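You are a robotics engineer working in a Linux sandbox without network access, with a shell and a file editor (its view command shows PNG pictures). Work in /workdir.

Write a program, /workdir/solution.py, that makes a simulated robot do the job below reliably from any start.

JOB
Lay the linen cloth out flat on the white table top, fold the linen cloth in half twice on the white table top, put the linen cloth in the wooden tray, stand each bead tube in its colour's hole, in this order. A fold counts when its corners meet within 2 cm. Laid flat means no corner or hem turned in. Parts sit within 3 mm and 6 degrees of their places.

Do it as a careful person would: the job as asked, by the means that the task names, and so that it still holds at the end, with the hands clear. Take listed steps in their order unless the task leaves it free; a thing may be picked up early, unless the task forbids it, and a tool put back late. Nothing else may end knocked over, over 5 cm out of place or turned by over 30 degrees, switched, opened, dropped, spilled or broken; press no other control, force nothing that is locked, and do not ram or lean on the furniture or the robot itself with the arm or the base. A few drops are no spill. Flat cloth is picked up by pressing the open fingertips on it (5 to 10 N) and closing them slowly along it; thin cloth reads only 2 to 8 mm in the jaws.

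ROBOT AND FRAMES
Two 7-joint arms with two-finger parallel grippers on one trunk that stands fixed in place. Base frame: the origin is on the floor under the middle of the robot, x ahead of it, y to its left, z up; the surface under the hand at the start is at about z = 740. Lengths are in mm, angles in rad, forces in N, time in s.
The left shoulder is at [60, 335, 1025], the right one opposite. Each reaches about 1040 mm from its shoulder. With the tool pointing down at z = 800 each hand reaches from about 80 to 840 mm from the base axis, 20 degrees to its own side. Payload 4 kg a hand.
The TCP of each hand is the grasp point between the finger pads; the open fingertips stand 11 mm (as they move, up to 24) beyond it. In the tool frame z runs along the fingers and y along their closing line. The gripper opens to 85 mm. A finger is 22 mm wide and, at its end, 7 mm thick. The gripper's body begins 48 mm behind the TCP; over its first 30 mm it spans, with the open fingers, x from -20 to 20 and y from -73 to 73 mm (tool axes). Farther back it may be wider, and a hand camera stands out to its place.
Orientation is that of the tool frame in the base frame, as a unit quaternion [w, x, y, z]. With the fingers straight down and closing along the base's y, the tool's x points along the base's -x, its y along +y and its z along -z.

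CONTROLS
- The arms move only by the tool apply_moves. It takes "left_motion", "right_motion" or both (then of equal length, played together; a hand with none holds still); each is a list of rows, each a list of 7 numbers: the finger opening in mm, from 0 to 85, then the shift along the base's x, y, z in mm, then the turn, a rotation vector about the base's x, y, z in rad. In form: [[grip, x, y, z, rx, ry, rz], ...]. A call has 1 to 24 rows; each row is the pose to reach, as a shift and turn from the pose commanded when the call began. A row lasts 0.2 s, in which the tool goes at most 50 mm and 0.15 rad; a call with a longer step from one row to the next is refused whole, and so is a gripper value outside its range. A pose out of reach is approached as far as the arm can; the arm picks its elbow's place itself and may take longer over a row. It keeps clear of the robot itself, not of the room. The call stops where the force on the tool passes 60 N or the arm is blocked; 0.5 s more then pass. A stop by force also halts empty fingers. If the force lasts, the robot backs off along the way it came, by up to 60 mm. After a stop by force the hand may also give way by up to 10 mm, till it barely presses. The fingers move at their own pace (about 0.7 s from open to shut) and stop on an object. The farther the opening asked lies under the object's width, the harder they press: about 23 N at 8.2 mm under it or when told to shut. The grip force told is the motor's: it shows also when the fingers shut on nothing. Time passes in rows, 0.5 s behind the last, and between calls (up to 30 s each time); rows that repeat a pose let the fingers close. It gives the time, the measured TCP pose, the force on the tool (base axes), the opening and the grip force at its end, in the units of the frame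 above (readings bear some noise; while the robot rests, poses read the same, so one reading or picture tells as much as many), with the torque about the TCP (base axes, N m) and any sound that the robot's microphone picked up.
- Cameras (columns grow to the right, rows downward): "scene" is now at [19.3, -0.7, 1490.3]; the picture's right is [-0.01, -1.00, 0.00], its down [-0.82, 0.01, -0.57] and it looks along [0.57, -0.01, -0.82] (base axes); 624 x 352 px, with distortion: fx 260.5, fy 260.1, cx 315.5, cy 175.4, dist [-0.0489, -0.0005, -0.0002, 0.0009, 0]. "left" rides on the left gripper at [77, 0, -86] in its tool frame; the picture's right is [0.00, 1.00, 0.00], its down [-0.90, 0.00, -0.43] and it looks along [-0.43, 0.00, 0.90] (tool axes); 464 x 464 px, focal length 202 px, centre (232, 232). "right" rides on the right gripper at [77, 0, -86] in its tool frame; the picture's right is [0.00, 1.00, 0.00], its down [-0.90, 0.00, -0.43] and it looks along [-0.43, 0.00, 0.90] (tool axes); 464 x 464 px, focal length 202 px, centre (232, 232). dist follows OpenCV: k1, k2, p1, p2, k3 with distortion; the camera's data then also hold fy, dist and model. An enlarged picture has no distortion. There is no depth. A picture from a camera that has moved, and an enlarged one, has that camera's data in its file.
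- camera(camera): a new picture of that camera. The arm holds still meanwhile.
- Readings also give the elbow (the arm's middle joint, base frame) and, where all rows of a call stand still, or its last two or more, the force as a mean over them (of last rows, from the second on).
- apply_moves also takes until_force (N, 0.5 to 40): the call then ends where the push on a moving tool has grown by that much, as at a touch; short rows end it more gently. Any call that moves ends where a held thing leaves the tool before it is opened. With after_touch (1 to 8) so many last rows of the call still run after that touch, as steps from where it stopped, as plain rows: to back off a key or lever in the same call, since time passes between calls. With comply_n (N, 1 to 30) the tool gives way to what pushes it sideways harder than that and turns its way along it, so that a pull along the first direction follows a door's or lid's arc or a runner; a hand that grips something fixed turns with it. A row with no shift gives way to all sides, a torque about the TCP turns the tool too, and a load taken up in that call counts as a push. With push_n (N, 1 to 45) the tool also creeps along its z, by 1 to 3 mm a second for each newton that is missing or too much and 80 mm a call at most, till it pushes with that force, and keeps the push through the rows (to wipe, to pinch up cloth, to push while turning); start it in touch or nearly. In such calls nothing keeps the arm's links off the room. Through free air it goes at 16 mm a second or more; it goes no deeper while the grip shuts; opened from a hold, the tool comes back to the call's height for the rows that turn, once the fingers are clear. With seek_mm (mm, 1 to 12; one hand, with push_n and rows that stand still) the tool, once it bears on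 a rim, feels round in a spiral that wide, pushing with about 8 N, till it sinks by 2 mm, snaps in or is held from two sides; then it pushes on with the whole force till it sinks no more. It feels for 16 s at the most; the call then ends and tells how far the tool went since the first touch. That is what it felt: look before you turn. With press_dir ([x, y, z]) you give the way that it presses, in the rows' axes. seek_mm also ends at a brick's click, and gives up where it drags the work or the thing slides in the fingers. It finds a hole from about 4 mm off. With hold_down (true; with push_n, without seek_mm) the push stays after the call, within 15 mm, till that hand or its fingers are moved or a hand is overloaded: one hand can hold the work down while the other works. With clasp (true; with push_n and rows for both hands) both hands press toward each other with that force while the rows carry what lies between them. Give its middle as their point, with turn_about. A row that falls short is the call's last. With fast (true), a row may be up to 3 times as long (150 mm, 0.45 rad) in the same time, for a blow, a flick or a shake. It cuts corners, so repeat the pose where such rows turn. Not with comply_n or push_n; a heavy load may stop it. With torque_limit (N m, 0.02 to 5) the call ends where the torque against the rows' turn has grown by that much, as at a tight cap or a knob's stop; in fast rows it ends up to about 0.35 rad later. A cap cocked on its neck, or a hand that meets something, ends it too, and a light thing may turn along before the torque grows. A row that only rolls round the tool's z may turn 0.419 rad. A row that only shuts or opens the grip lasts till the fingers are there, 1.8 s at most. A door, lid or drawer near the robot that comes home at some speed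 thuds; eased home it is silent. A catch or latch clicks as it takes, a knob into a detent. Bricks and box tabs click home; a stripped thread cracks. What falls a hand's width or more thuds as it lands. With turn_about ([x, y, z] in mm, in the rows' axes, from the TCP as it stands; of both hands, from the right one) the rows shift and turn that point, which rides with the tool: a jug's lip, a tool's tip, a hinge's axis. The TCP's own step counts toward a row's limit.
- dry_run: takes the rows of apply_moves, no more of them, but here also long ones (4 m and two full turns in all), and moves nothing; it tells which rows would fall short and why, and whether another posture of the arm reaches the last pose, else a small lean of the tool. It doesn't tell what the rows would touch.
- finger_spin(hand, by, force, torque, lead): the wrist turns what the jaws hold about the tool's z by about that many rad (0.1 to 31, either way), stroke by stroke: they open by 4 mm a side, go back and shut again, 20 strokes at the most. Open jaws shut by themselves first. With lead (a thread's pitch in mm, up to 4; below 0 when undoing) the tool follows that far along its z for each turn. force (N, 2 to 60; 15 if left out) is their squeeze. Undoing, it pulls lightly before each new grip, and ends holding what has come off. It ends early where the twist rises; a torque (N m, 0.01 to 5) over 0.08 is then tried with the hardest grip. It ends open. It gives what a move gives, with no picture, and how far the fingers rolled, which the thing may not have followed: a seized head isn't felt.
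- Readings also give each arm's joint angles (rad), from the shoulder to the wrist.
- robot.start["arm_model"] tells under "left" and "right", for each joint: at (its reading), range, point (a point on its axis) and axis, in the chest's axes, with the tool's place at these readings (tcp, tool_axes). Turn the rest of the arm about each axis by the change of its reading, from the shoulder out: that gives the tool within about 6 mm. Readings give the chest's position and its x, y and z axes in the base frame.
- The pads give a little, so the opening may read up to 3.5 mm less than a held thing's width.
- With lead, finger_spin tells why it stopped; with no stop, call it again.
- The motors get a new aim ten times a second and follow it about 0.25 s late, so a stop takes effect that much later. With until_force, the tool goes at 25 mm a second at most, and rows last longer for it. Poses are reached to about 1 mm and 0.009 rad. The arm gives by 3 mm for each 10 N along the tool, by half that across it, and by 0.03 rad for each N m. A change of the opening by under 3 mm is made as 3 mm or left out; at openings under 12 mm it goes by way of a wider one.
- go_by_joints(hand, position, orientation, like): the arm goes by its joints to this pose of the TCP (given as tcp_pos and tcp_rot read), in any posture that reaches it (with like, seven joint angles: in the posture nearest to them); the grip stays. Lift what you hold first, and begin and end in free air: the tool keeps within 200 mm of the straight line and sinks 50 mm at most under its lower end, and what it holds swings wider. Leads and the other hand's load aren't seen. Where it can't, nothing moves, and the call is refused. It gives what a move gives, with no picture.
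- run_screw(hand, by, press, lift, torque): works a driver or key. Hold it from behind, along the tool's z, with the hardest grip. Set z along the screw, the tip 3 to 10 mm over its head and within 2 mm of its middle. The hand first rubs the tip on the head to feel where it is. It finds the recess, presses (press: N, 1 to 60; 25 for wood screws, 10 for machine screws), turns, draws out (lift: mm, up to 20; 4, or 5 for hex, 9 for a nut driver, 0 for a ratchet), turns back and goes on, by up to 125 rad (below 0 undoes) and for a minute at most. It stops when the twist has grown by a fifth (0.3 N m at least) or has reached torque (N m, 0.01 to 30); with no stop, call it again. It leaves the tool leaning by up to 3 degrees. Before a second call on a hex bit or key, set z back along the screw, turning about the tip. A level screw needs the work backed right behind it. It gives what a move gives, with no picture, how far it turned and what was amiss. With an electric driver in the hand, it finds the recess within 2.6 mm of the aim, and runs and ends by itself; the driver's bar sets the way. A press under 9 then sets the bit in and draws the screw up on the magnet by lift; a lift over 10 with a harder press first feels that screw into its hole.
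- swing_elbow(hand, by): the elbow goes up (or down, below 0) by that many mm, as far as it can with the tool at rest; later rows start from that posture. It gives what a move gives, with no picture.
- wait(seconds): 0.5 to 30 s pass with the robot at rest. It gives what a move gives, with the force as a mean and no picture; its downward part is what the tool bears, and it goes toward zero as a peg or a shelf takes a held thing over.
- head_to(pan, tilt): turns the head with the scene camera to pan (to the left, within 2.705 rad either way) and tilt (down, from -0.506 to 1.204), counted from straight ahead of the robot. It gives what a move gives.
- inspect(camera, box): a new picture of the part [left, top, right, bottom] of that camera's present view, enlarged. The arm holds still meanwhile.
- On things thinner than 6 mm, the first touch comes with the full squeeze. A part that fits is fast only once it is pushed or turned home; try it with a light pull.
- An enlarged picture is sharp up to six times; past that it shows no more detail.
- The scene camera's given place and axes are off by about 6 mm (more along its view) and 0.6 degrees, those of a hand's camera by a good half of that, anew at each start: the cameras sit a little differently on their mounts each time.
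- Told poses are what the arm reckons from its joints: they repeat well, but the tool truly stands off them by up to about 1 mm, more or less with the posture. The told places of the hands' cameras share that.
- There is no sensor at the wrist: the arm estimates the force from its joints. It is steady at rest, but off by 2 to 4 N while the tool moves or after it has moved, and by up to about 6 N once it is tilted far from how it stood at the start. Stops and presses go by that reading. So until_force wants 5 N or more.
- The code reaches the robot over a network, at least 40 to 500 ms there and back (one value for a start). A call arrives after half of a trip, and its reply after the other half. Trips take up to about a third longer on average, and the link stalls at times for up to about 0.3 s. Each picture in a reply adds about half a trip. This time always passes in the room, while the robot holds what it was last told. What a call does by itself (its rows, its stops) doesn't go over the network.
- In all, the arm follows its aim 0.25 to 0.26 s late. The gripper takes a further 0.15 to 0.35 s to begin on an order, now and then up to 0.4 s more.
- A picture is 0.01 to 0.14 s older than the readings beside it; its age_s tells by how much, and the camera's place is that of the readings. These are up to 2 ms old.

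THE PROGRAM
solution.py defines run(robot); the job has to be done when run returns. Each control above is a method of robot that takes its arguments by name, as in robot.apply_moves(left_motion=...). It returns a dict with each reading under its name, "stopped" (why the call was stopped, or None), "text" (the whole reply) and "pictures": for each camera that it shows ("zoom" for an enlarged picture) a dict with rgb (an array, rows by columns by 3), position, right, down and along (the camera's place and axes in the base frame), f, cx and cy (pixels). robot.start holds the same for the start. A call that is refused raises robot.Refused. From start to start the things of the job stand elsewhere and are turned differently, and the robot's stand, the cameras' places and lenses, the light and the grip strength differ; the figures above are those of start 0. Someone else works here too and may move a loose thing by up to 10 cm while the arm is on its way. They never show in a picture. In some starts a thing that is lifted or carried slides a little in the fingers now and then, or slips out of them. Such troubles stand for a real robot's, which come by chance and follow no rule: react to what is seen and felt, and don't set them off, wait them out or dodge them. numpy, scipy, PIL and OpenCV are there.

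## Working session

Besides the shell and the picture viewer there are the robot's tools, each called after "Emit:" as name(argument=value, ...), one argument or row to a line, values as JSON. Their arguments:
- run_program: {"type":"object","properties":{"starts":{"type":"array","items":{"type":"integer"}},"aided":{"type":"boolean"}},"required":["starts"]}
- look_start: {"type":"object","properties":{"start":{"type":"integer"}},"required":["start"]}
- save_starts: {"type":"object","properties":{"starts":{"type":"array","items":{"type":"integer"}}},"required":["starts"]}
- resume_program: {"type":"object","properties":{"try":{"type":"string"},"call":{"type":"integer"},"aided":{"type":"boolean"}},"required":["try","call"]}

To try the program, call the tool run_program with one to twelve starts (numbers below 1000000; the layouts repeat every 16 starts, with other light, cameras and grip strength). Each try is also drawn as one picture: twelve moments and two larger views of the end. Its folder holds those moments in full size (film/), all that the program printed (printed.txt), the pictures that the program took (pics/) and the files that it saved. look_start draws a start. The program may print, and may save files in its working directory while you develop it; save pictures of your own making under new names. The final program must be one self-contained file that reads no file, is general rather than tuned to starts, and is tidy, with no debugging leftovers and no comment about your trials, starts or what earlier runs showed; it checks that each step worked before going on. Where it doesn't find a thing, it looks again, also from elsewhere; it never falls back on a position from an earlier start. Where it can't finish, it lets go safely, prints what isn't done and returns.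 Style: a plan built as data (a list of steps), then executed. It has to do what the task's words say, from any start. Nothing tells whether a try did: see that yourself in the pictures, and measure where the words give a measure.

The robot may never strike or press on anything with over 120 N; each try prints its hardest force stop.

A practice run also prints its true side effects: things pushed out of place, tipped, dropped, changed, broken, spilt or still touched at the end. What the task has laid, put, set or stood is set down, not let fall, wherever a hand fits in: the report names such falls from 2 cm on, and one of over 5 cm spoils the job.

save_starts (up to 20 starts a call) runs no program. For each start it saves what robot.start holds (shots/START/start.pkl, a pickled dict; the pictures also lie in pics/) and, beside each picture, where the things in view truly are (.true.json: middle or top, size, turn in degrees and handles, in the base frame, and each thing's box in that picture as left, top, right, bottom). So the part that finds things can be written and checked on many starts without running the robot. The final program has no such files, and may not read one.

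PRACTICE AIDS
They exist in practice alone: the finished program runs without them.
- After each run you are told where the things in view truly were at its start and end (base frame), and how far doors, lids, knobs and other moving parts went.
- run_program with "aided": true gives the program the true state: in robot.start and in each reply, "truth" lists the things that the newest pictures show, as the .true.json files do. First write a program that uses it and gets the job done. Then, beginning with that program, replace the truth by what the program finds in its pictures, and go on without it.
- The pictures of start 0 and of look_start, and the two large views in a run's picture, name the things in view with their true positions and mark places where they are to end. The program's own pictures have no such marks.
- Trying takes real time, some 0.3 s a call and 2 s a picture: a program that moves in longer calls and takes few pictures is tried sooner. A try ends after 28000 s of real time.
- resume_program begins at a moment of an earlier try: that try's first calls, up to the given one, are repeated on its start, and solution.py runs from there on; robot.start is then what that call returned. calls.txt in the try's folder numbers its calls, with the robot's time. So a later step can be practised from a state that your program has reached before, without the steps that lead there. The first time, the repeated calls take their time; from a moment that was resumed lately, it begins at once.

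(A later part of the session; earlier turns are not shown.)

View /tmp/a.png

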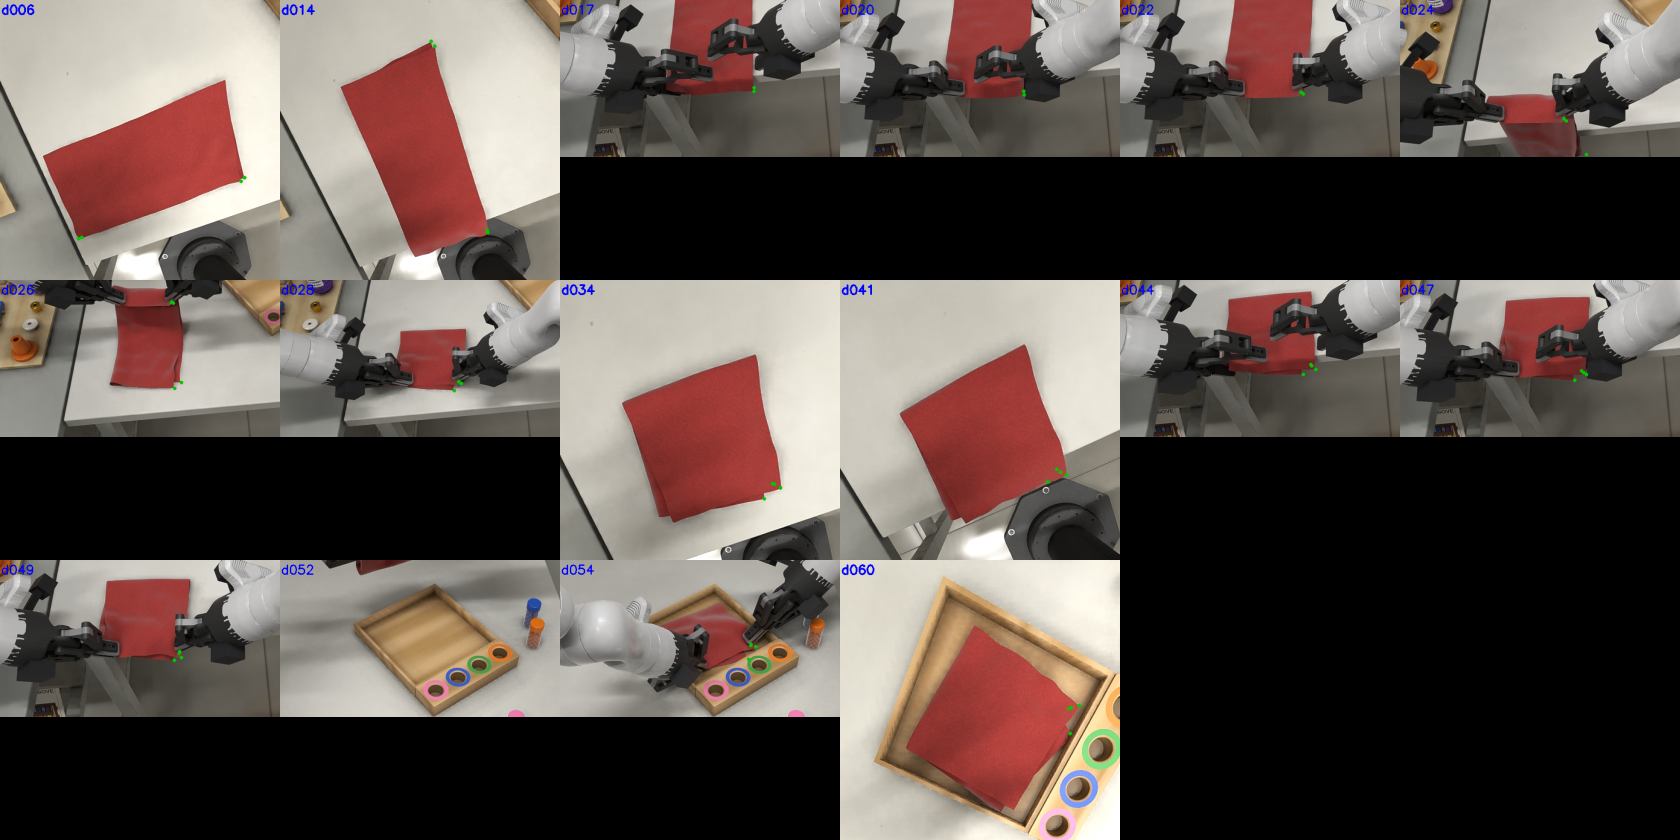

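```bash
cd /workdir; wc -l src/*; cat src/j_folds.py
```

```text
   63 src/a_head.py
  140 src/b_geom.py
   94 src/c_picture.py
  118 src/d_things.py
  145 src/e_outline.py
  255 src/f_arms.py
  151 src/g_bench.py
  161 src/h_handle.py
  251 src/i_flat.py
  258 src/j_folds.py
  160 src/k_tubes.py
   65 src/l_plan.py
 1861 total
# ---------------------------------------------------------------- the first fold
# Both hands pinch up a ridge along the cloth's middle, check that it lies out equally far on either side,
# hang it in front of the table, and draw it onto the top over the edge.

HALF_SIDE = CLOTH_SIDE / 2
RIDGE_OPENING, RIDGE_HEIGHT = 40., 52.
SKIRT = 103.            # how far the cloth lies out beside the ridge if the fingers took up all that they spanned
RIDGE_ALOFT = 143.
RIDGE_LAY = ((-50, 73), (10, 55), (80, 35), (161, 16))         # depth and height of the hands


def facing(corners):
    """The way from the near side of a frame into it."""
    return left_of(unit(corners[1] + corners[2] - corners[0] - corners[3]))


def folded_frame(bench, width):
    """The frame of the folded cloth, if it is this wide, half its side deep, and trim."""
    cloth = bench.cloth or look_at_cloth(bench)
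    corners = cloth.frame(bench.to_fold)
    sides = np.linalg.norm(np.roll(corners, -1, 0) - corners, axis=1)
    over = sides - (width, HALF_SIDE) * 2
    tips = [corner.point for corner in cloth.corners if corner.angle < 110]
    split = max((norm(a - b) for a, b in permutations(tips, 2) if norm(a - b) < 80), default=0)
    print("  frame", sides, "fill %.2f split %d" % (cloth.area / polygon_area(corners), split), dists())  #D
    if over.max() > 17 or over.min() < -.1 * width - 8 or split > 24 or not .88 < cloth.area / polygon_area(corners) < 1.07:
        raise Spoiled("the fold is not trim")
    bench.to_fold = facing(corners)
    return corners


def skirts(bench, pose, inward):
    """How far the cloth's corners lie out to the left and to the right of the hand that holds up the ridge's end."""
    ticks, rows = np.arange(40., 150.), np.arange(-20., 10., 2.)
    places = pose.tip[:2] + rows[:, None, None] * inward + np.array([1, -1])[:, None, None, None] * ticks[:, None] * left_of(inward)
    view = bench.arms.close_view(pose.hand, at_height(places.reshape(-1, 2), TABLE_Z))
    masks = [cloth_mask(view.sample(at_height(side, TABLE_Z + 2))) for side in places]
    return np.array([np.sort((mask * ticks).max(1))[-3] for mask in masks])


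def raise_ridge(bench, poses):
    """Pinch up the ridge and hold it taut; gives the poses, and how unevenly the cloth lies out from it."""
    arms = bench.arms
    across = unit((poses[1].tip - poses[0].tip)[:2])
    arms.travel(*map(hover, poses), opening=RIDGE_OPENING)
    if not pinch(bench, poses, RIDGE_OPENING, 12):
        return poses, np.inf
    poses = [pose.shifted(-2 * SIDE[pose.hand] * across, TABLE_Z + RIDGE_HEIGHT) for pose in poses]
    arms.move(poses, step=15)
    seen = np.array([skirts(bench, pose, SIDE[pose.hand] * across) for pose in poses])
    tent(bench, poses, seen)  #D
    thick = max(map(arms.gap, HANDS)) - 5.5
    return poses, max(np.abs(seen[:, 0] - seen[:, 1]).max(), 1.3 * (seen.max() - SKIRT), 8 + 5 * thick if thick > 0 else 0)


def lay_ridge(bench, poses):
    """Lay the ridge's cloth down doubled, along the table's front edge."""
    arms, table = bench.arms, bench.table
    middle = (poses[0].tip + poses[1].tip)[:2] / 2
    swing = wrap(bearing(table.right) - bearing(poses[1].tip - poses[0].tip))

    def hands_at(depth, height, share=1.):
        place = middle + share * (lay_place(bench, depth) - middle)
        return [pose.swung(share * swing).at(place + turned(pose.tip[:2] - middle, share * swing), TABLE_Z + height).within() for pose in poses]

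    low = [hands_at(*station) for station in RIDGE_LAY]
    arms.move(*(hands_at(RIDGE_LAY[0][0], RIDGE_ALOFT, share) for share in [*np.linspace(0, 1, 7), 1, 1]), step=35)
    arms.move(*low, step=22)
    arms.move(*[low[-1]] * 3, opening=30)
    arms.move(hands_at(RIDGE_LAY[-1][0] + 30, 12), hands_at(RIDGE_LAY[-1][0] + 40, 72), step=15)
    bench.to_fold = table.back


def first_ridge(bench, cloth):
    """The poses that pinch the flat cloth's middle line at its left and right sides, or None."""
    corners = cloth.frame(bench.table.back)
    ends = (corners[0] + corners[3]) / 2, (corners[1] + corners[2]) / 2
    poses = []
    for hand, end, other in zip(HANDS, ends, ends[::-1]):
        inward = unit(other - end)
        side = cloth.outline[np.linalg.norm(cloth.outline - end, axis=1).argmin()]
        options = pinch_options(bench, hand, end + (18 + (side - end) @ inward) * inward, bearing(inward), RIDGE_OPENING, 0.)
        if not options:
            return None
        pose = options[0][1]
        poses.append(pose.shifted(np.clip(50 * pose.lean @ inward, -4, 6) * inward))
    return apart(poses, RIDGE_OPENING)


def fold_in_half(bench):
    arms = bench.arms
    poses = bench.cloth and first_ridge(bench, bench.cloth)
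    if not poses:
        raise Spoiled("the cloth has to be laid flat again")
    poses, uneven = raise_ridge(bench, poses)
    if uneven > min(9 + 2 * bench.setbacks["uneven ridge"], 15):
        bench.setbacks["uneven ridge"] += 1
        arms.move([pose.at(z=TABLE_Z + 14) for pose in poses], step=12)
        press_open(arms, dict.fromkeys(HANDS, np.zeros(2)), RIDGE_OPENING + 10)
        raise Spoiled("the ridge did not run along the cloth's middle")
    lay_ridge(bench, poses)
    folded_frame(bench, CLOTH_SIDE)


# ---------------------------------------------------------------- taking folded cloth by its faces
# A pinch from above would shift its layers against each other. So one end is slid out over the table's edge,
# and each hand scoops up a corner of it from the side.

OVERHANG = 32.
SCOOP_OUT, SCOOP_IN = 17., 24.      # the fingertips: outside the table's edge, and in from the cloth's side
SCOOP_LEAN, SCOOP_TILT, SCOOP_OPENING = .7, .18, 70.
HELD_INSET = OVERHANG - SCOOP_OUT   # from the cloth's end to the line between the hands


def end_hands(middle, way, z, span):
    """Both hands, leaning apart, on the corners of an end from which the cloth lies this way."""
    return [Pose(hand, at_height(middle + SIDE[hand] * left_of(way) * span / 2, z), bearing(way),
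                 SCOOP_TILT * way - SIDE[hand] * SCOOP_LEAN * left_of(way)).within() for hand in HANDS]


def yawning(pose, opening):
    """The pose that keeps the lower fingertip in its place while the jaws are this far open."""
    upward = pose.axes[:, 1] * np.sign(pose.axes[2, 1])
    return replace(pose, tip=pose.tip + opening / 2 * upward + opening ** 2 / 650 * pose.axes[:, 2])


def work_jaws(arms, poses, openings):
    """Open or close the jaws step by step by their upper fingers alone."""
    arms.rows({pose.hand: [[opening, *(yawning(pose, opening).tcp - arms.pose(pose.hand).tcp), 0, 0, 0] for opening in openings]
               for pose in poses})


def edge_place(bench):
    """From the table's left edge to where the cloth's end is taken: clear of the tray, and not too near the left shoulder."""
    places = np.arange(np.clip(bench.free_width(260) - 165, 115, 160), 85, -5)
    return next((across for across in places if end_hands(bench.table.point(across, -SCOOP_OUT), bench.table.back, TABLE_Z, 90)[0].reach > 262), 90.)


def slide_out(bench, corners):
    """Slide and turn the cloth under two fingertips till the near side of this frame overhangs the table's edge."""
    table, middle, way = bench.table, corners.mean(0), facing(corners)
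    half = norm(corners[2] + corners[3] - corners[0] - corners[1]) / 4
    angle, shift = wrap(bearing(table.back) - bearing(way)), table.point(edge_place(bench), half - OVERHANG) - middle
    spokes = ((62 - half) * way, (half - 24) * way) if half > 100 else (47 * left_of(way), -47 * left_of(way))
    shares, paths = np.linspace(0, 1, 3 + int(6 * abs(angle))), []
    print("  slide %.2f" % angle, table.place(middle), table.place(middle + shift))  #D
    for hand, spoke in zip(HANDS, spokes):
        places = [middle + share ** .6 * shift + turned(spoke * (1 + .02 * share), share * angle) for share in shares]
        options = ([upright(hand, p, TABLE_Z, outward(hand, places[0]) + twist + share * angle).within(700) for p, share in zip(places, shares)]
                   for twist in sorted(np.arange(-2.2, 1.3, .2), key=lambda twist: abs(twist + angle / 2)))
        paths.append(next((path for path in options if all(bench.has_room(pose, 0) for pose in path)), None))
    if None in paths:
        raise Trouble("there is no room to slide the cloth")
    wipe(bench, *map(list, zip(*paths)), step=10.)
    bench.to_fold = turned(bench.to_fold, angle)


def take_end(bench, width, side):
    """Take the end of the folded cloth that is this side of its frame; gives the span between the hands."""
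    arms, table = bench.arms, bench.table
    for _ in range(4):
        corners = np.roll(folded_frame(bench, width), -side, 0)
        places = table.place(corners)
        print("  end", places[:2].round().tolist(), rel(bench))  #D
        if np.abs(places[:2, 1] + OVERHANG - 2).max() < 8 and abs(places[:2, 0].mean() - edge_place(bench)) < 25:
            break
        slide_out(bench, corners)
    else:
        raise Trouble("the cloth's end does not overhang the table's edge")
    span = places[1, 0] - places[0, 0] - 2 * SCOOP_IN
    poses = end_hands(table.point(places[:2, 0].mean(), -SCOOP_OUT), table.back, TABLE_Z - 3, span)
    beside = [pose.shifted(-32 * SIDE[pose.hand] * table.right, TABLE_Z - 42) for pose in poses]
    arms.travel(*(yawning(hover(pose, 100), SCOOP_OPENING) for pose in beside), opening=SCOOP_OPENING)
    bench.cloth = None
    for pose, start in zip(poses, beside):
        arms.move(*(yawning(station, SCOOP_OPENING) for station in (start, pose.at(z=start.tip[2]), pose)), step=16)
        snap(bench, table.point(edge_place(bench), 0), 130)  #D
        work_jaws(arms, [pose], [56, 42, 28, 14, 0, 0, 0])
    snap(bench, table.point(edge_place(bench), 0), 130)  #D
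    if not all(holds_cloth(arms, hand) for hand in HANDS):
        raise Trouble("the fingers did not get the cloth's end")
    return span


def let_end_go(arms, poses):
    """Open the jaws a little, and draw the lower fingers out from under the cloth."""
    work_jaws(arms, poses, [12, 22, 22, 22])
    out = [unit((pose.tip - other.tip)[:2]) for pose, other in zip(poses, poses[::-1])]
    arms.move(*([yawning(pose, 22).shifted(aside * way, pose.tip[2] + up) for pose, way in zip(poses, out)]
                for aside, up in ((14, 7), (32, 22), (45, 80))), step=12)


# ---------------------------------------------------------------- the second fold
# The doubled cloth is hung from one end and drawn onto the table up to its middle; then the held end comes back.

STRIP_HANG = ((-17, 30), (-20, 150), (-55, 280), (-55, 280), (-55, 170))       # depth and height of the hands
STRIP_LAY = ((10, 115), (90, 110), (180, 120))
STRIP_RETURN = ((105, 122), (50, 72), (15, 28), (0, 9))        # depth beyond the place of the held end, and height


def fold_in_half_again(bench):
    arms, table = bench.arms, bench.table
    span = take_end(bench, CLOTH_SIDE, 3)
    across = table.place(np.mean([arms.pose(hand).tip for hand in HANDS], 0))[0]

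    def hands_at(depth, height):
        return end_hands(table.point(across, depth), table.back, TABLE_Z + height, span)

    arms.move(*(hands_at(*station) for station in STRIP_HANG), step=30)
    snap(bench)  #D
    arms.move(*(hands_at(*station) for station in STRIP_LAY), step=22)
    snap(bench)  #D
    depth = np.sort(table.place(true_corners())[:, 1])[:2].mean() + HELD_INSET
    arms.move(*(hands_at(depth + beyond, height) for beyond, height in STRIP_RETURN), step=16)
    snap(bench)  #D
    let_end_go(arms, hands_at(depth, STRIP_RETURN[-1][1]))
    bench.to_fold = table.back
    folded_frame(bench, HALF_SIDE)


# ---------------------------------------------------------------- putting the cloth in the tray

CARRY_HEIGHT = TABLE_Z + 190
TRAY_LAY = ((55, 150), (48, 112), (5, 72), (-35, 32), (-54, 11))       # along the well, and above its floor


def tray_stations(tray, way, span):
    return [end_hands(tray.middle + along * way, way, TRAY_FLOOR_Z + height, span) for along, height in TRAY_LAY]


def way_into_tray(bench, span):
    """The way along the well in which the hands lay the cloth most easily."""
    def strain(way):
        poses = sum(tray_stations(bench.tray, way, span), [])
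        return abs(bearing(way)) + sum(max(pose.lean @ way - SCOOP_TILT, 0) / 3 + 2 * (not bench.has_room(pose, 22, 0.)) for pose in poses)
    return min((way for way in heading(bearing(bench.tray.to_rack) + np.arange(4) * np.pi / 2).T if way[0] > .3), key=strain)


def put_in_tray(bench):
    arms, table = bench.arms, bench.table
    span = take_end(bench, HALF_SIDE, 0)
    start = np.mean([arms.pose(hand).tip[:2] for hand in HANDS], 0)
    arms.move(*(end_hands(start, table.back, z, span) for z in (TABLE_Z + 30, CARRY_HEIGHT)), step=25)
    way = way_into_tray(bench, span)
    goal, swing = bench.tray.middle + TRAY_LAY[0][0] * way, wrap(bearing(way) - bearing(table.back))
    arms.move(*(end_hands(start + share * (goal - start), turned(table.back, share * swing), CARRY_HEIGHT, span) for share in np.linspace(0, 1, 5)), step=30)
    print("  aloft", dists())  #D
    snap(bench, bench.tray.middle)  #D
    stations = tray_stations(bench.tray, way, span)
    arms.move(*stations, step=16)
    snap(bench, bench.tray.middle)  #D
    let_end_go(arms, stations[-1])
    cloth = look_at_cloth(bench)
    print("  in tray", bench.tray.inside(cloth.outline).min(), cloth.area / HALF_SIDE ** 2, (cloth.middle - bench.tray.middle) @ way, dists(), DEV.truth['linen cloth']['top_z'])  #D
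    if bench.tray.inside(cloth.outline).min() < -25:
        raise Spoiled("the cloth does not lie in the tray")
```

```bash
cd /workdir; cat src/a_head.py src/b_geom.py src/f_arms.py
```

```text
"""Lay a cloth flat, fold it twice, put it in the tray, and stand the bead tubes in their holes.

Lengths are in mm and angles in rad, in the robot's base frame. The file goes from geometry over
pictures and arm moves to the skills of the job; PLAN, at the end, lists the steps that run() executes.
"""
import heapq
from collections import Counter
from dataclasses import dataclass, replace
from functools import partial
from itertools import islice, permutations
from typing import Callable

import cv2
import numpy as np
from scipy.ndimage import gaussian_filter1d, maximum_filter1d
from scipy.optimize import least_squares
from scipy.spatial.transform import Rotation
from scipy.special import expit

# The robot.
HANDS = ("left", "right")
SIDE = {"left": 1, "right": -1}
SHOULDER = {"left": np.array([60., 335., 1025.]), "right": np.array([60., -335., 1025.])}
TIP_BEYOND_TCP = 24.
WRIST_BEHIND_TIP = 333.5
EASY_REACH, FULL_REACH = 680., 710.       # from shoulder to wrist
CAMERA_ON_TOOL = np.array([77., 0., -86.])
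CAMERA_AXES = np.array([[0., 1., 0.], [-.9027, 0., -.4302], [-.4302, 0., .9027]]).T
HAND_CAMERA = {"f": 202., "cx": 232., "cy": 232.}
HAND_MOUNT_DOUBT = np.array([2.5, 2.5, 5., .005, .005, .005])      # how far a camera's told place and axes may be off
HEAD_MOUNT_DOUBT = np.array([5., 5., 9., .009, .009, .009])
ELBOW_UP = [-.6, .3, -.6, 1.9, .2, .9, 0.]

# The things of the job.
TABLE_Z = 740.
TABLE_SIZE = (680., 625.)
CLOTH_SIDE = 276.
TRAY_SIZE = (234., 184.)
TRAY_INNER = 174.
TRAY_FLOOR_Z, RACK_Z = 745., 768.
HOLE_PITCH, HOLES_FROM_TRAY = 46., 117.
RING_RADII = (14.3, 20.3)
CAP_RADIUS, TUBE_HEIGHT = 12., 56.
CAP_Z = TABLE_Z + TUBE_HEIGHT
HOLE_FLOOR_Z = 746.
HUES = {"orange": 23., "green": 127., "blue": 227., "pink": 328.}
WOOD_HUE = 32.
NEIGHBOUR_GAP = 55.                       # things on the table to the left stand this far off
NEIGHBOUR_TOP = (90, 110, 290), (TABLE_Z, 805, 930)     # and, at these depths, this high


class Trouble(Exception):
    """A step did not come out as it should."""


class Slip(Trouble):
    """What a hand held has left its fingers."""


class Spoiled(Trouble):
    """The cloth no longer lies as the steps so far should have left it."""


# ---------------------------------------------------------------- geometry

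def norm(v):
    return float(np.linalg.norm(v))


def unit(v):
    return np.asarray(v, float) / max(norm(v), 1e-9)


def heading(angle):
    return np.array([np.cos(angle), np.sin(angle)])


def bearing(v):
    return float(np.arctan2(v[1], v[0]))


def left_of(v):
    return np.array([-v[1], v[0]])


def turned(v, angle):
    return np.cos(angle) * v + np.sin(angle) * np.stack([-v[..., 1], v[..., 0]], -1)


def cross(a, b):
    return a[..., 0] * b[..., 1] - a[..., 1] * b[..., 0]


def wrap(angle):
    return (angle + np.pi) % (2 * np.pi) - np.pi


def angle_between(u, v):
    """In degrees."""
    return float(np.degrees(np.arccos(np.clip(unit(u) @ unit(v), -1, 1))))


def at_height(p, z):
    p = np.asarray(p, float)[..., :2]
    return np.concatenate([p, np.full(p.shape[:-1] + (1,), float(z))], -1)


def turn(vector):
    return Rotation.from_rotvec(vector).as_matrix()


def turn_between(start, end):
    return Rotation.from_matrix(end @ start.T).as_rotvec()


def fit_line(points):
    """A point and the direction of the line through the points; strays count little."""
    weights = np.ones(len(points))
    for _ in range(6):
        middle = weights @ points / weights.sum()
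        direction = np.linalg.svd((points - middle) * np.sqrt(weights)[:, None], full_matrices=False)[2][0]
        weights = 1 / (1 + (cross(points - middle, direction) / 1.5) ** 2) ** 2
    return middle, direction * np.sign(direction @ (points[-1] - points[0]))


def meeting(line_a, line_b):
    (p, u), (q, v) = line_a, line_b
    return p + u * cross(q - p, v) / (cross(u, v) or 1e-9)


def fit_circle(points, guess, radius):
    """Middle and radius of the circle through the points, and the share of them that lie on it."""
    def misses(x):
        return np.linalg.norm(points - x[:2], axis=1) - x[2]
    fit = least_squares(misses, [*guess, radius], loss="cauchy", f_scale=.25)
    return fit.x[:2], fit.x[2], float(np.mean(np.abs(misses(fit.x)) < .6))


def polygon_area(points):
    return abs(cross(points, np.roll(points, -1, 0)).sum()) / 2


@dataclass
class Table:
    """The white top, by its near left corner and the ways to the right and to the back."""
    corner: np.ndarray
    back: np.ndarray

    @property
    def right(self):
        return -left_of(self.back)

    @property
    def middle(self):
        return self.point(TABLE_SIZE[0] / 2, TABLE_SIZE[1] / 2)

    def point(self, across, depth):
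        return self.corner + across * self.right + depth * self.back

    def place(self, p):
        d = np.asarray(p)[..., :2] - self.corner
        return np.stack([d @ self.right, d @ self.back], -1)

    def holds(self, p, margin=0.):
        place = self.place(p)
        return np.all((place > margin) & (place < np.array(TABLE_SIZE) - margin), -1)

    def outline(self):
        return np.array([self.point(a * TABLE_SIZE[0], b * TABLE_SIZE[1]) for a in (0, 1) for b in (0, 1)])


@dataclass
class Tray:
    """The tray, by the middle of its well and the way from there to its rack."""
    middle: np.ndarray
    to_rack: np.ndarray

    @property
    def rack(self):
        return self.middle + HOLES_FROM_TRAY * self.to_rack

    def hole(self, colour):
        return self.rack - rank_of(colour) * HOLE_PITCH * left_of(self.to_rack)

    def place(self, p):
        d = np.asarray(p)[..., :2] - self.middle
        return np.stack([d @ self.to_rack, d @ left_of(self.to_rack)], -1)

    def distance(self, p):
        """How far points lie outside the tray's footprint; below zero inside."""
        over = np.abs(self.place(p) - [(TRAY_SIZE[0] - TRAY_SIZE[1]) / 2, 0]) - np.array(TRAY_SIZE) / 2
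        return np.linalg.norm(np.maximum(over, 0), axis=-1) + np.minimum(over.max(-1), 0)

    def inside(self, p):
        """How far points lie inside the well's walls; below zero outside."""
        return TRAY_INNER / 2 - np.abs(self.place(p)).max(-1)


def rank_of(colour):
    """The place of a colour's hole in the rack's row, in pitches from its middle."""
    return list(HUES).index(colour) - 1.5


# ---------------------------------------------------------------- moving the arms

@dataclass(frozen=True)
class Pose:
    """Where a hand's fingertips are, the bearing of its camera's side, and how its fingers lean from straight down."""
    hand: str
    tip: np.ndarray
    yaw: float
    lean: np.ndarray

    @property
    def axes(self):
        return turn([self.lean[1], -self.lean[0], 0]) @ turn([0, 0, self.yaw]) @ np.diag([1., -1., -1.])

    @property
    def tcp(self):
        return self.tip - TIP_BEYOND_TCP * self.axes[:, 2]

    @property
    def reach(self):
        return norm(self.tip - WRIST_BEHIND_TIP * self.axes[:, 2] - SHOULDER[self.hand])

    @property
    def twist(self):
        """The yaw, counted from the way out from the shoulder."""
        return wrap(self.yaw - outward(self.hand, self.tip))

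    def at(self, p=None, z=None):
        return replace(self, tip=at_height(self.tip if p is None else p, self.tip[2] if z is None else z))

    def shifted(self, way, z=None):
        return self.at(self.tip[:2] + way, z)

    def swung(self, angle):
        """The same pose, turned about the upright through its fingertips."""
        return replace(self, yaw=self.yaw + angle, lean=turned(self.lean, angle))

    def within(self, reach=FULL_REACH):
        """The same pose, leaning outward as far as the arm needs."""
        pose, out = self, heading(outward(self.hand, self.tip))
        while pose.reach > reach and norm(pose.lean) < 1.3:
            pose = replace(pose, lean=pose.lean + .02 * out)
        return pose

    def numbers(self):
        return np.array([*self.tip, outward(self.hand, self.tip) + self.twist, *self.lean])

    def hull(self, opening):
        """Points on the outside of the fingers, the gripper's body, the camera and the wrist."""
        boxes = ((11, opening / 2 + 7, 0), (11, opening / 2 + 14, -24), (14, opening / 2 + 24, -40),
                 (20, 73, -72), (45, 45, -160), (45, 45, -330))
        points = [(a * x, b * y, z) for x, y, z in boxes for a in (-1, 0, 1) for b in (-1, -.5, 0, .5, 1)]
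        points += [(100, y, z) for y in (-25, 25) for z in (-100, -140)]
        return self.tip + np.array(points, float) @ self.axes.T

    def balls(self, opening):
        """The middles and radii of balls that cover the fingers, the gripper's body, the camera and the wrist."""
        pairs = ((opening / 2 + 4, -10, 14), (opening / 2 + 12, -45, 18), (opening / 4 + 24, -85, 30))
        balls = np.array([(0, side * y, z, radius) for y, z, radius in pairs for side in (-1, 1)] + [(78, 0, -120, 31)]
                         + [(0, 0, z, radius) for z, radius in ((-125, 45), (-175, 48), (-225, 50), (-280, 55), (-333, 60))])
        return self.tip + balls[:, :3] @ self.axes.T, balls[:, 3]


def clearance(left, right, opening):
    (left_middles, left_radii), (right_middles, right_radii) = left.balls(opening), right.balls(opening)
    return (np.linalg.norm(left_middles[:, None] - right_middles, axis=-1) - left_radii[:, None] - right_radii).min()


def apart(poses, opening):
    """The poses of one or both hands; both lean away from each other as far as they need to stay clear."""
    for _ in range(20 if len(poses) == 2 else 0):
        if clearance(*poses, opening) > 12:
            break
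        poses = [replace(pose, lean=pose.lean + .03 * unit((other.tip - pose.tip)[:2])) for pose, other in zip(poses, poses[::-1])]
    return poses


def other_hand(hand):
    return HANDS[hand == "left"]


def outward(hand, p):
    return bearing(np.asarray(p)[:2] - SHOULDER[hand][:2])


def upright(hand, p, z, yaw):
    return Pose(hand, at_height(p, z), yaw, np.zeros(2))


def level_pose(hand, p, z, yaw, least=0.):
    """The pose that leans least while both fingertips stay at one height, or None if none is in reach."""
    way = heading(yaw) * np.sign(np.cos(yaw - outward(hand, p)))
    for lean in np.arange(least, .95, .03):
        pose = Pose(hand, at_height(p, z), yaw, lean * way)
        if max(pose.reach, pose.at(z=z + 70).reach) < FULL_REACH:
            return pose
    return None


def viewpoint(hand, target, distance, twist=0.):
    """A pose whose camera sees the target past the fingers, their tips that far from it."""
    out = outward(hand, target)
    for lean in np.arange(.12, 1.1, .03):
        pose = Pose(hand, target, out + twist, lean * heading(out))
        pose = replace(pose, tip=target - pose.axes @ [50, 0, distance])
        if pose.reach < EASY_REACH:
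            break
    return pose


def park_pose(hand):
    return Pose(hand, np.array([330., SIDE[hand] * 470, 1000.]), 0., np.array([.1, 0.]))


class Arms:
    """The robot's two arms and three cameras."""

    def __init__(self, robot):
        self.robot = robot
        self.reading = robot.start
        self.opening = {hand: 85. if self.gap(hand) > 30 else 0. for hand in HANDS}
        self.mounts = {camera: np.zeros(6) for camera in (*HANDS, "scene")}
        self.head = robot.start["pictures"].get("scene")

    def call(self, control, **arguments):
        try:
            reply = getattr(self.robot, control)(**arguments)
        except self.robot.Refused as refusal:
            raise Trouble(f"{control} was refused: {refusal}") from refusal
        if "left_tcp_pos" in reply:
            self.reading = reply
        return reply

    def gap(self, hand):
        return self.reading[hand + "_finger_gap"]

    def pose(self, hand):
        axes = Rotation.from_quat(np.roll(self.reading[hand + "_tcp_rot"], -1)).as_matrix()
        lean = unit(axes[:2, 2]) * np.arccos(np.clip(-axes[2, 2], -1, 1))
        yaw = bearing(turn([-lean[1], lean[0], 0]) @ axes[:, 0])
        return Pose(hand, self.reading[hand + "_tcp_pos"] + TIP_BEYOND_TCP * axes[:, 2], yaw, lean)

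    def rows(self, motions, **options):
        """Play rows as they are; a stop that was not asked for is trouble."""
        reply = self.call("apply_moves", **as_arguments(motions), **options)
        self.opening.update({hand: float(rows[-1][0]) for hand, rows in motions.items()})
        if "left the tool" in (reply["stopped"] or ""):
            if all(self.gap(hand) > 26 for hand in motions):
                return False
            raise Slip("what was held has left the fingers")
        if reply["stopped"] and "until_force" not in options:
            raise Trouble(f"a move was stopped: {reply['stopped']}")
        return bool(reply["stopped"])

    def way_through(self, stations, step, turn_step, opening):
        stations = [station if isinstance(station, list) else [station] for station in stations]
        way = [[self.pose(pose.hand) for pose in stations[0]]]
        for start, end in zip(way[:1] + stations, stations):
            for between in poses_between(start, end, step, turn_step):
                way += poses_between(way[-1], apart(between, opening), step + 2, turn_step + .005)
        return way

    def rows_along(self, way, opening):
        return {start.hand: [[self.opening[start.hand] if opening is None else opening,
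                              *(pose.tcp - start.tcp), *turn_between(start.axes, pose.axes)] for pose in later]
                for start, *later in zip(*way)}

    def move(self, *stations, opening=None, step=45., **options):
        """Go through stations, each a pose or a list of poses, one for each moving hand. True if a touch ended it."""
        way = self.way_through(stations, step, .14, max(self.opening.values()) if opening is None else opening)
        for first in range(0, len(way) - 1, 24):
            if self.rows(self.rows_along(way[first:first + 25], opening), **options):
                return True
        for pose in way[-1]:
            if norm(self.pose(pose.hand).tip - pose.tip) > 25:
                raise Trouble(f"the {pose.hand} hand fell short of its aim")
        return False

    def could_move(self, *stations):
        """Whether the arms would get through these stations without meeting their limits or each other."""
        motions = self.rows_along(self.way_through(stations, 500., 1.5, 60.)[:25], None)
        try:
            text = self.call("dry_run", **as_arguments(motions))["text"]
            print("dry", text[:230]) if "fall short" in text else None  #D
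            return "fall short" not in text
        except Trouble:
            return False

    def way_to(self, poses, height=860.):
        """The stations of the safe way to these poses: up, across, and down."""
        here = [self.pose(pose.hand) for pose in poses]
        heights = [max(a.tip[2], b.tip[2], height) for a, b in zip(here, poses)]
        return [[pose.at(z=z).within() for pose, z in zip(ends, heights)] for ends in (here, poses)] + [list(poses)]

    def travel(self, *poses, opening=None, height=860.):
        self.move(*self.way_to(poses, height), opening=opening)

    def park(self, *hands):
        away = [park_pose(hand) for hand in hands or HANDS if norm(self.pose(hand).tip - park_pose(hand).tip) > 20]
        if away:
            self.travel(*away)

    def reset(self, hand):
        """Park the hand with its elbow up and its wrist in the middle of its range."""
        pose = park_pose(hand)
        self.call("go_by_joints", hand=hand, position=pose.tcp.tolist(), like=ELBOW_UP,
                  orientation=np.roll(Rotation.from_matrix(pose.axes).as_quat(), 1).tolist())

    def grip(self, hands, opening):
        self.rows({hand: [[opening, 0, 0, 0, 0, 0, 0]] for hand in hands})

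    def rise(self, hands, height=30.):
        self.rows({hand: [[self.opening[hand], 0, 0, height * k / 2, 0, 0, 0] for k in (1, 2)] for hand in hands})

    def view(self, camera):
        picture = self.call("camera", camera=camera)["pictures"][camera]
        if camera == "scene":
            self.head = picture
        return View(picture, camera, self.mounts[camera])

    def close_view(self, camera, points):
        """An enlarged picture of the part of the camera's view that holds these points."""
        if camera == "scene":
            whole = View(self.head) if self.head else self.view(camera)
        else:
            pose = self.pose(camera)
            right, down, along = (pose.axes @ CAMERA_AXES).T
            whole = View({**HAND_CAMERA, "position": pose.tcp + pose.axes @ CAMERA_ON_TOOL, "right": right,
                          "down": down, "along": along, "rgb": np.empty((464, 464, 0))})
        pixels = whole.pixel(points)
        low = np.clip(pixels.min(0), 0, whole.size - 40)
        high = np.clip(pixels.max(0), low + 40, whole.size)
        reply = self.call("inspect", camera=camera, box=[int(x) for x in (*low, *high)])
        return View(reply["pictures"]["zoom"], camera, self.mounts[camera])


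def as_arguments(motions):
    return {hand + "_motion": np.array(rows, float).tolist() for hand, rows in motions.items()}


def poses_between(starts, ends, step, turn_step):
    """The stations from one to the next, near enough to each other for one row each."""
    changes = [end.numbers() - start.numbers() for start, end in zip(starts, ends)]
    count = max(max((norm(d[:3]) + TIP_BEYOND_TCP * norm(d[4:])) / step, (abs(d[3]) + norm(d[4:])) / turn_step) for d in changes)
    stations = []
    for share in np.linspace(0, 1, int(count) + 2)[1:]:
        numbers = [start.numbers() + share * d for start, d in zip(starts, changes)]
        stations.append([Pose(start.hand, n[:3], n[3], n[4:]) for start, n in zip(starts, numbers)])
    return stations


def around(p, z, radius):
    return at_height(np.asarray(p)[:2] + radius * heading(np.arange(8) * np.pi / 4).T, z)
```

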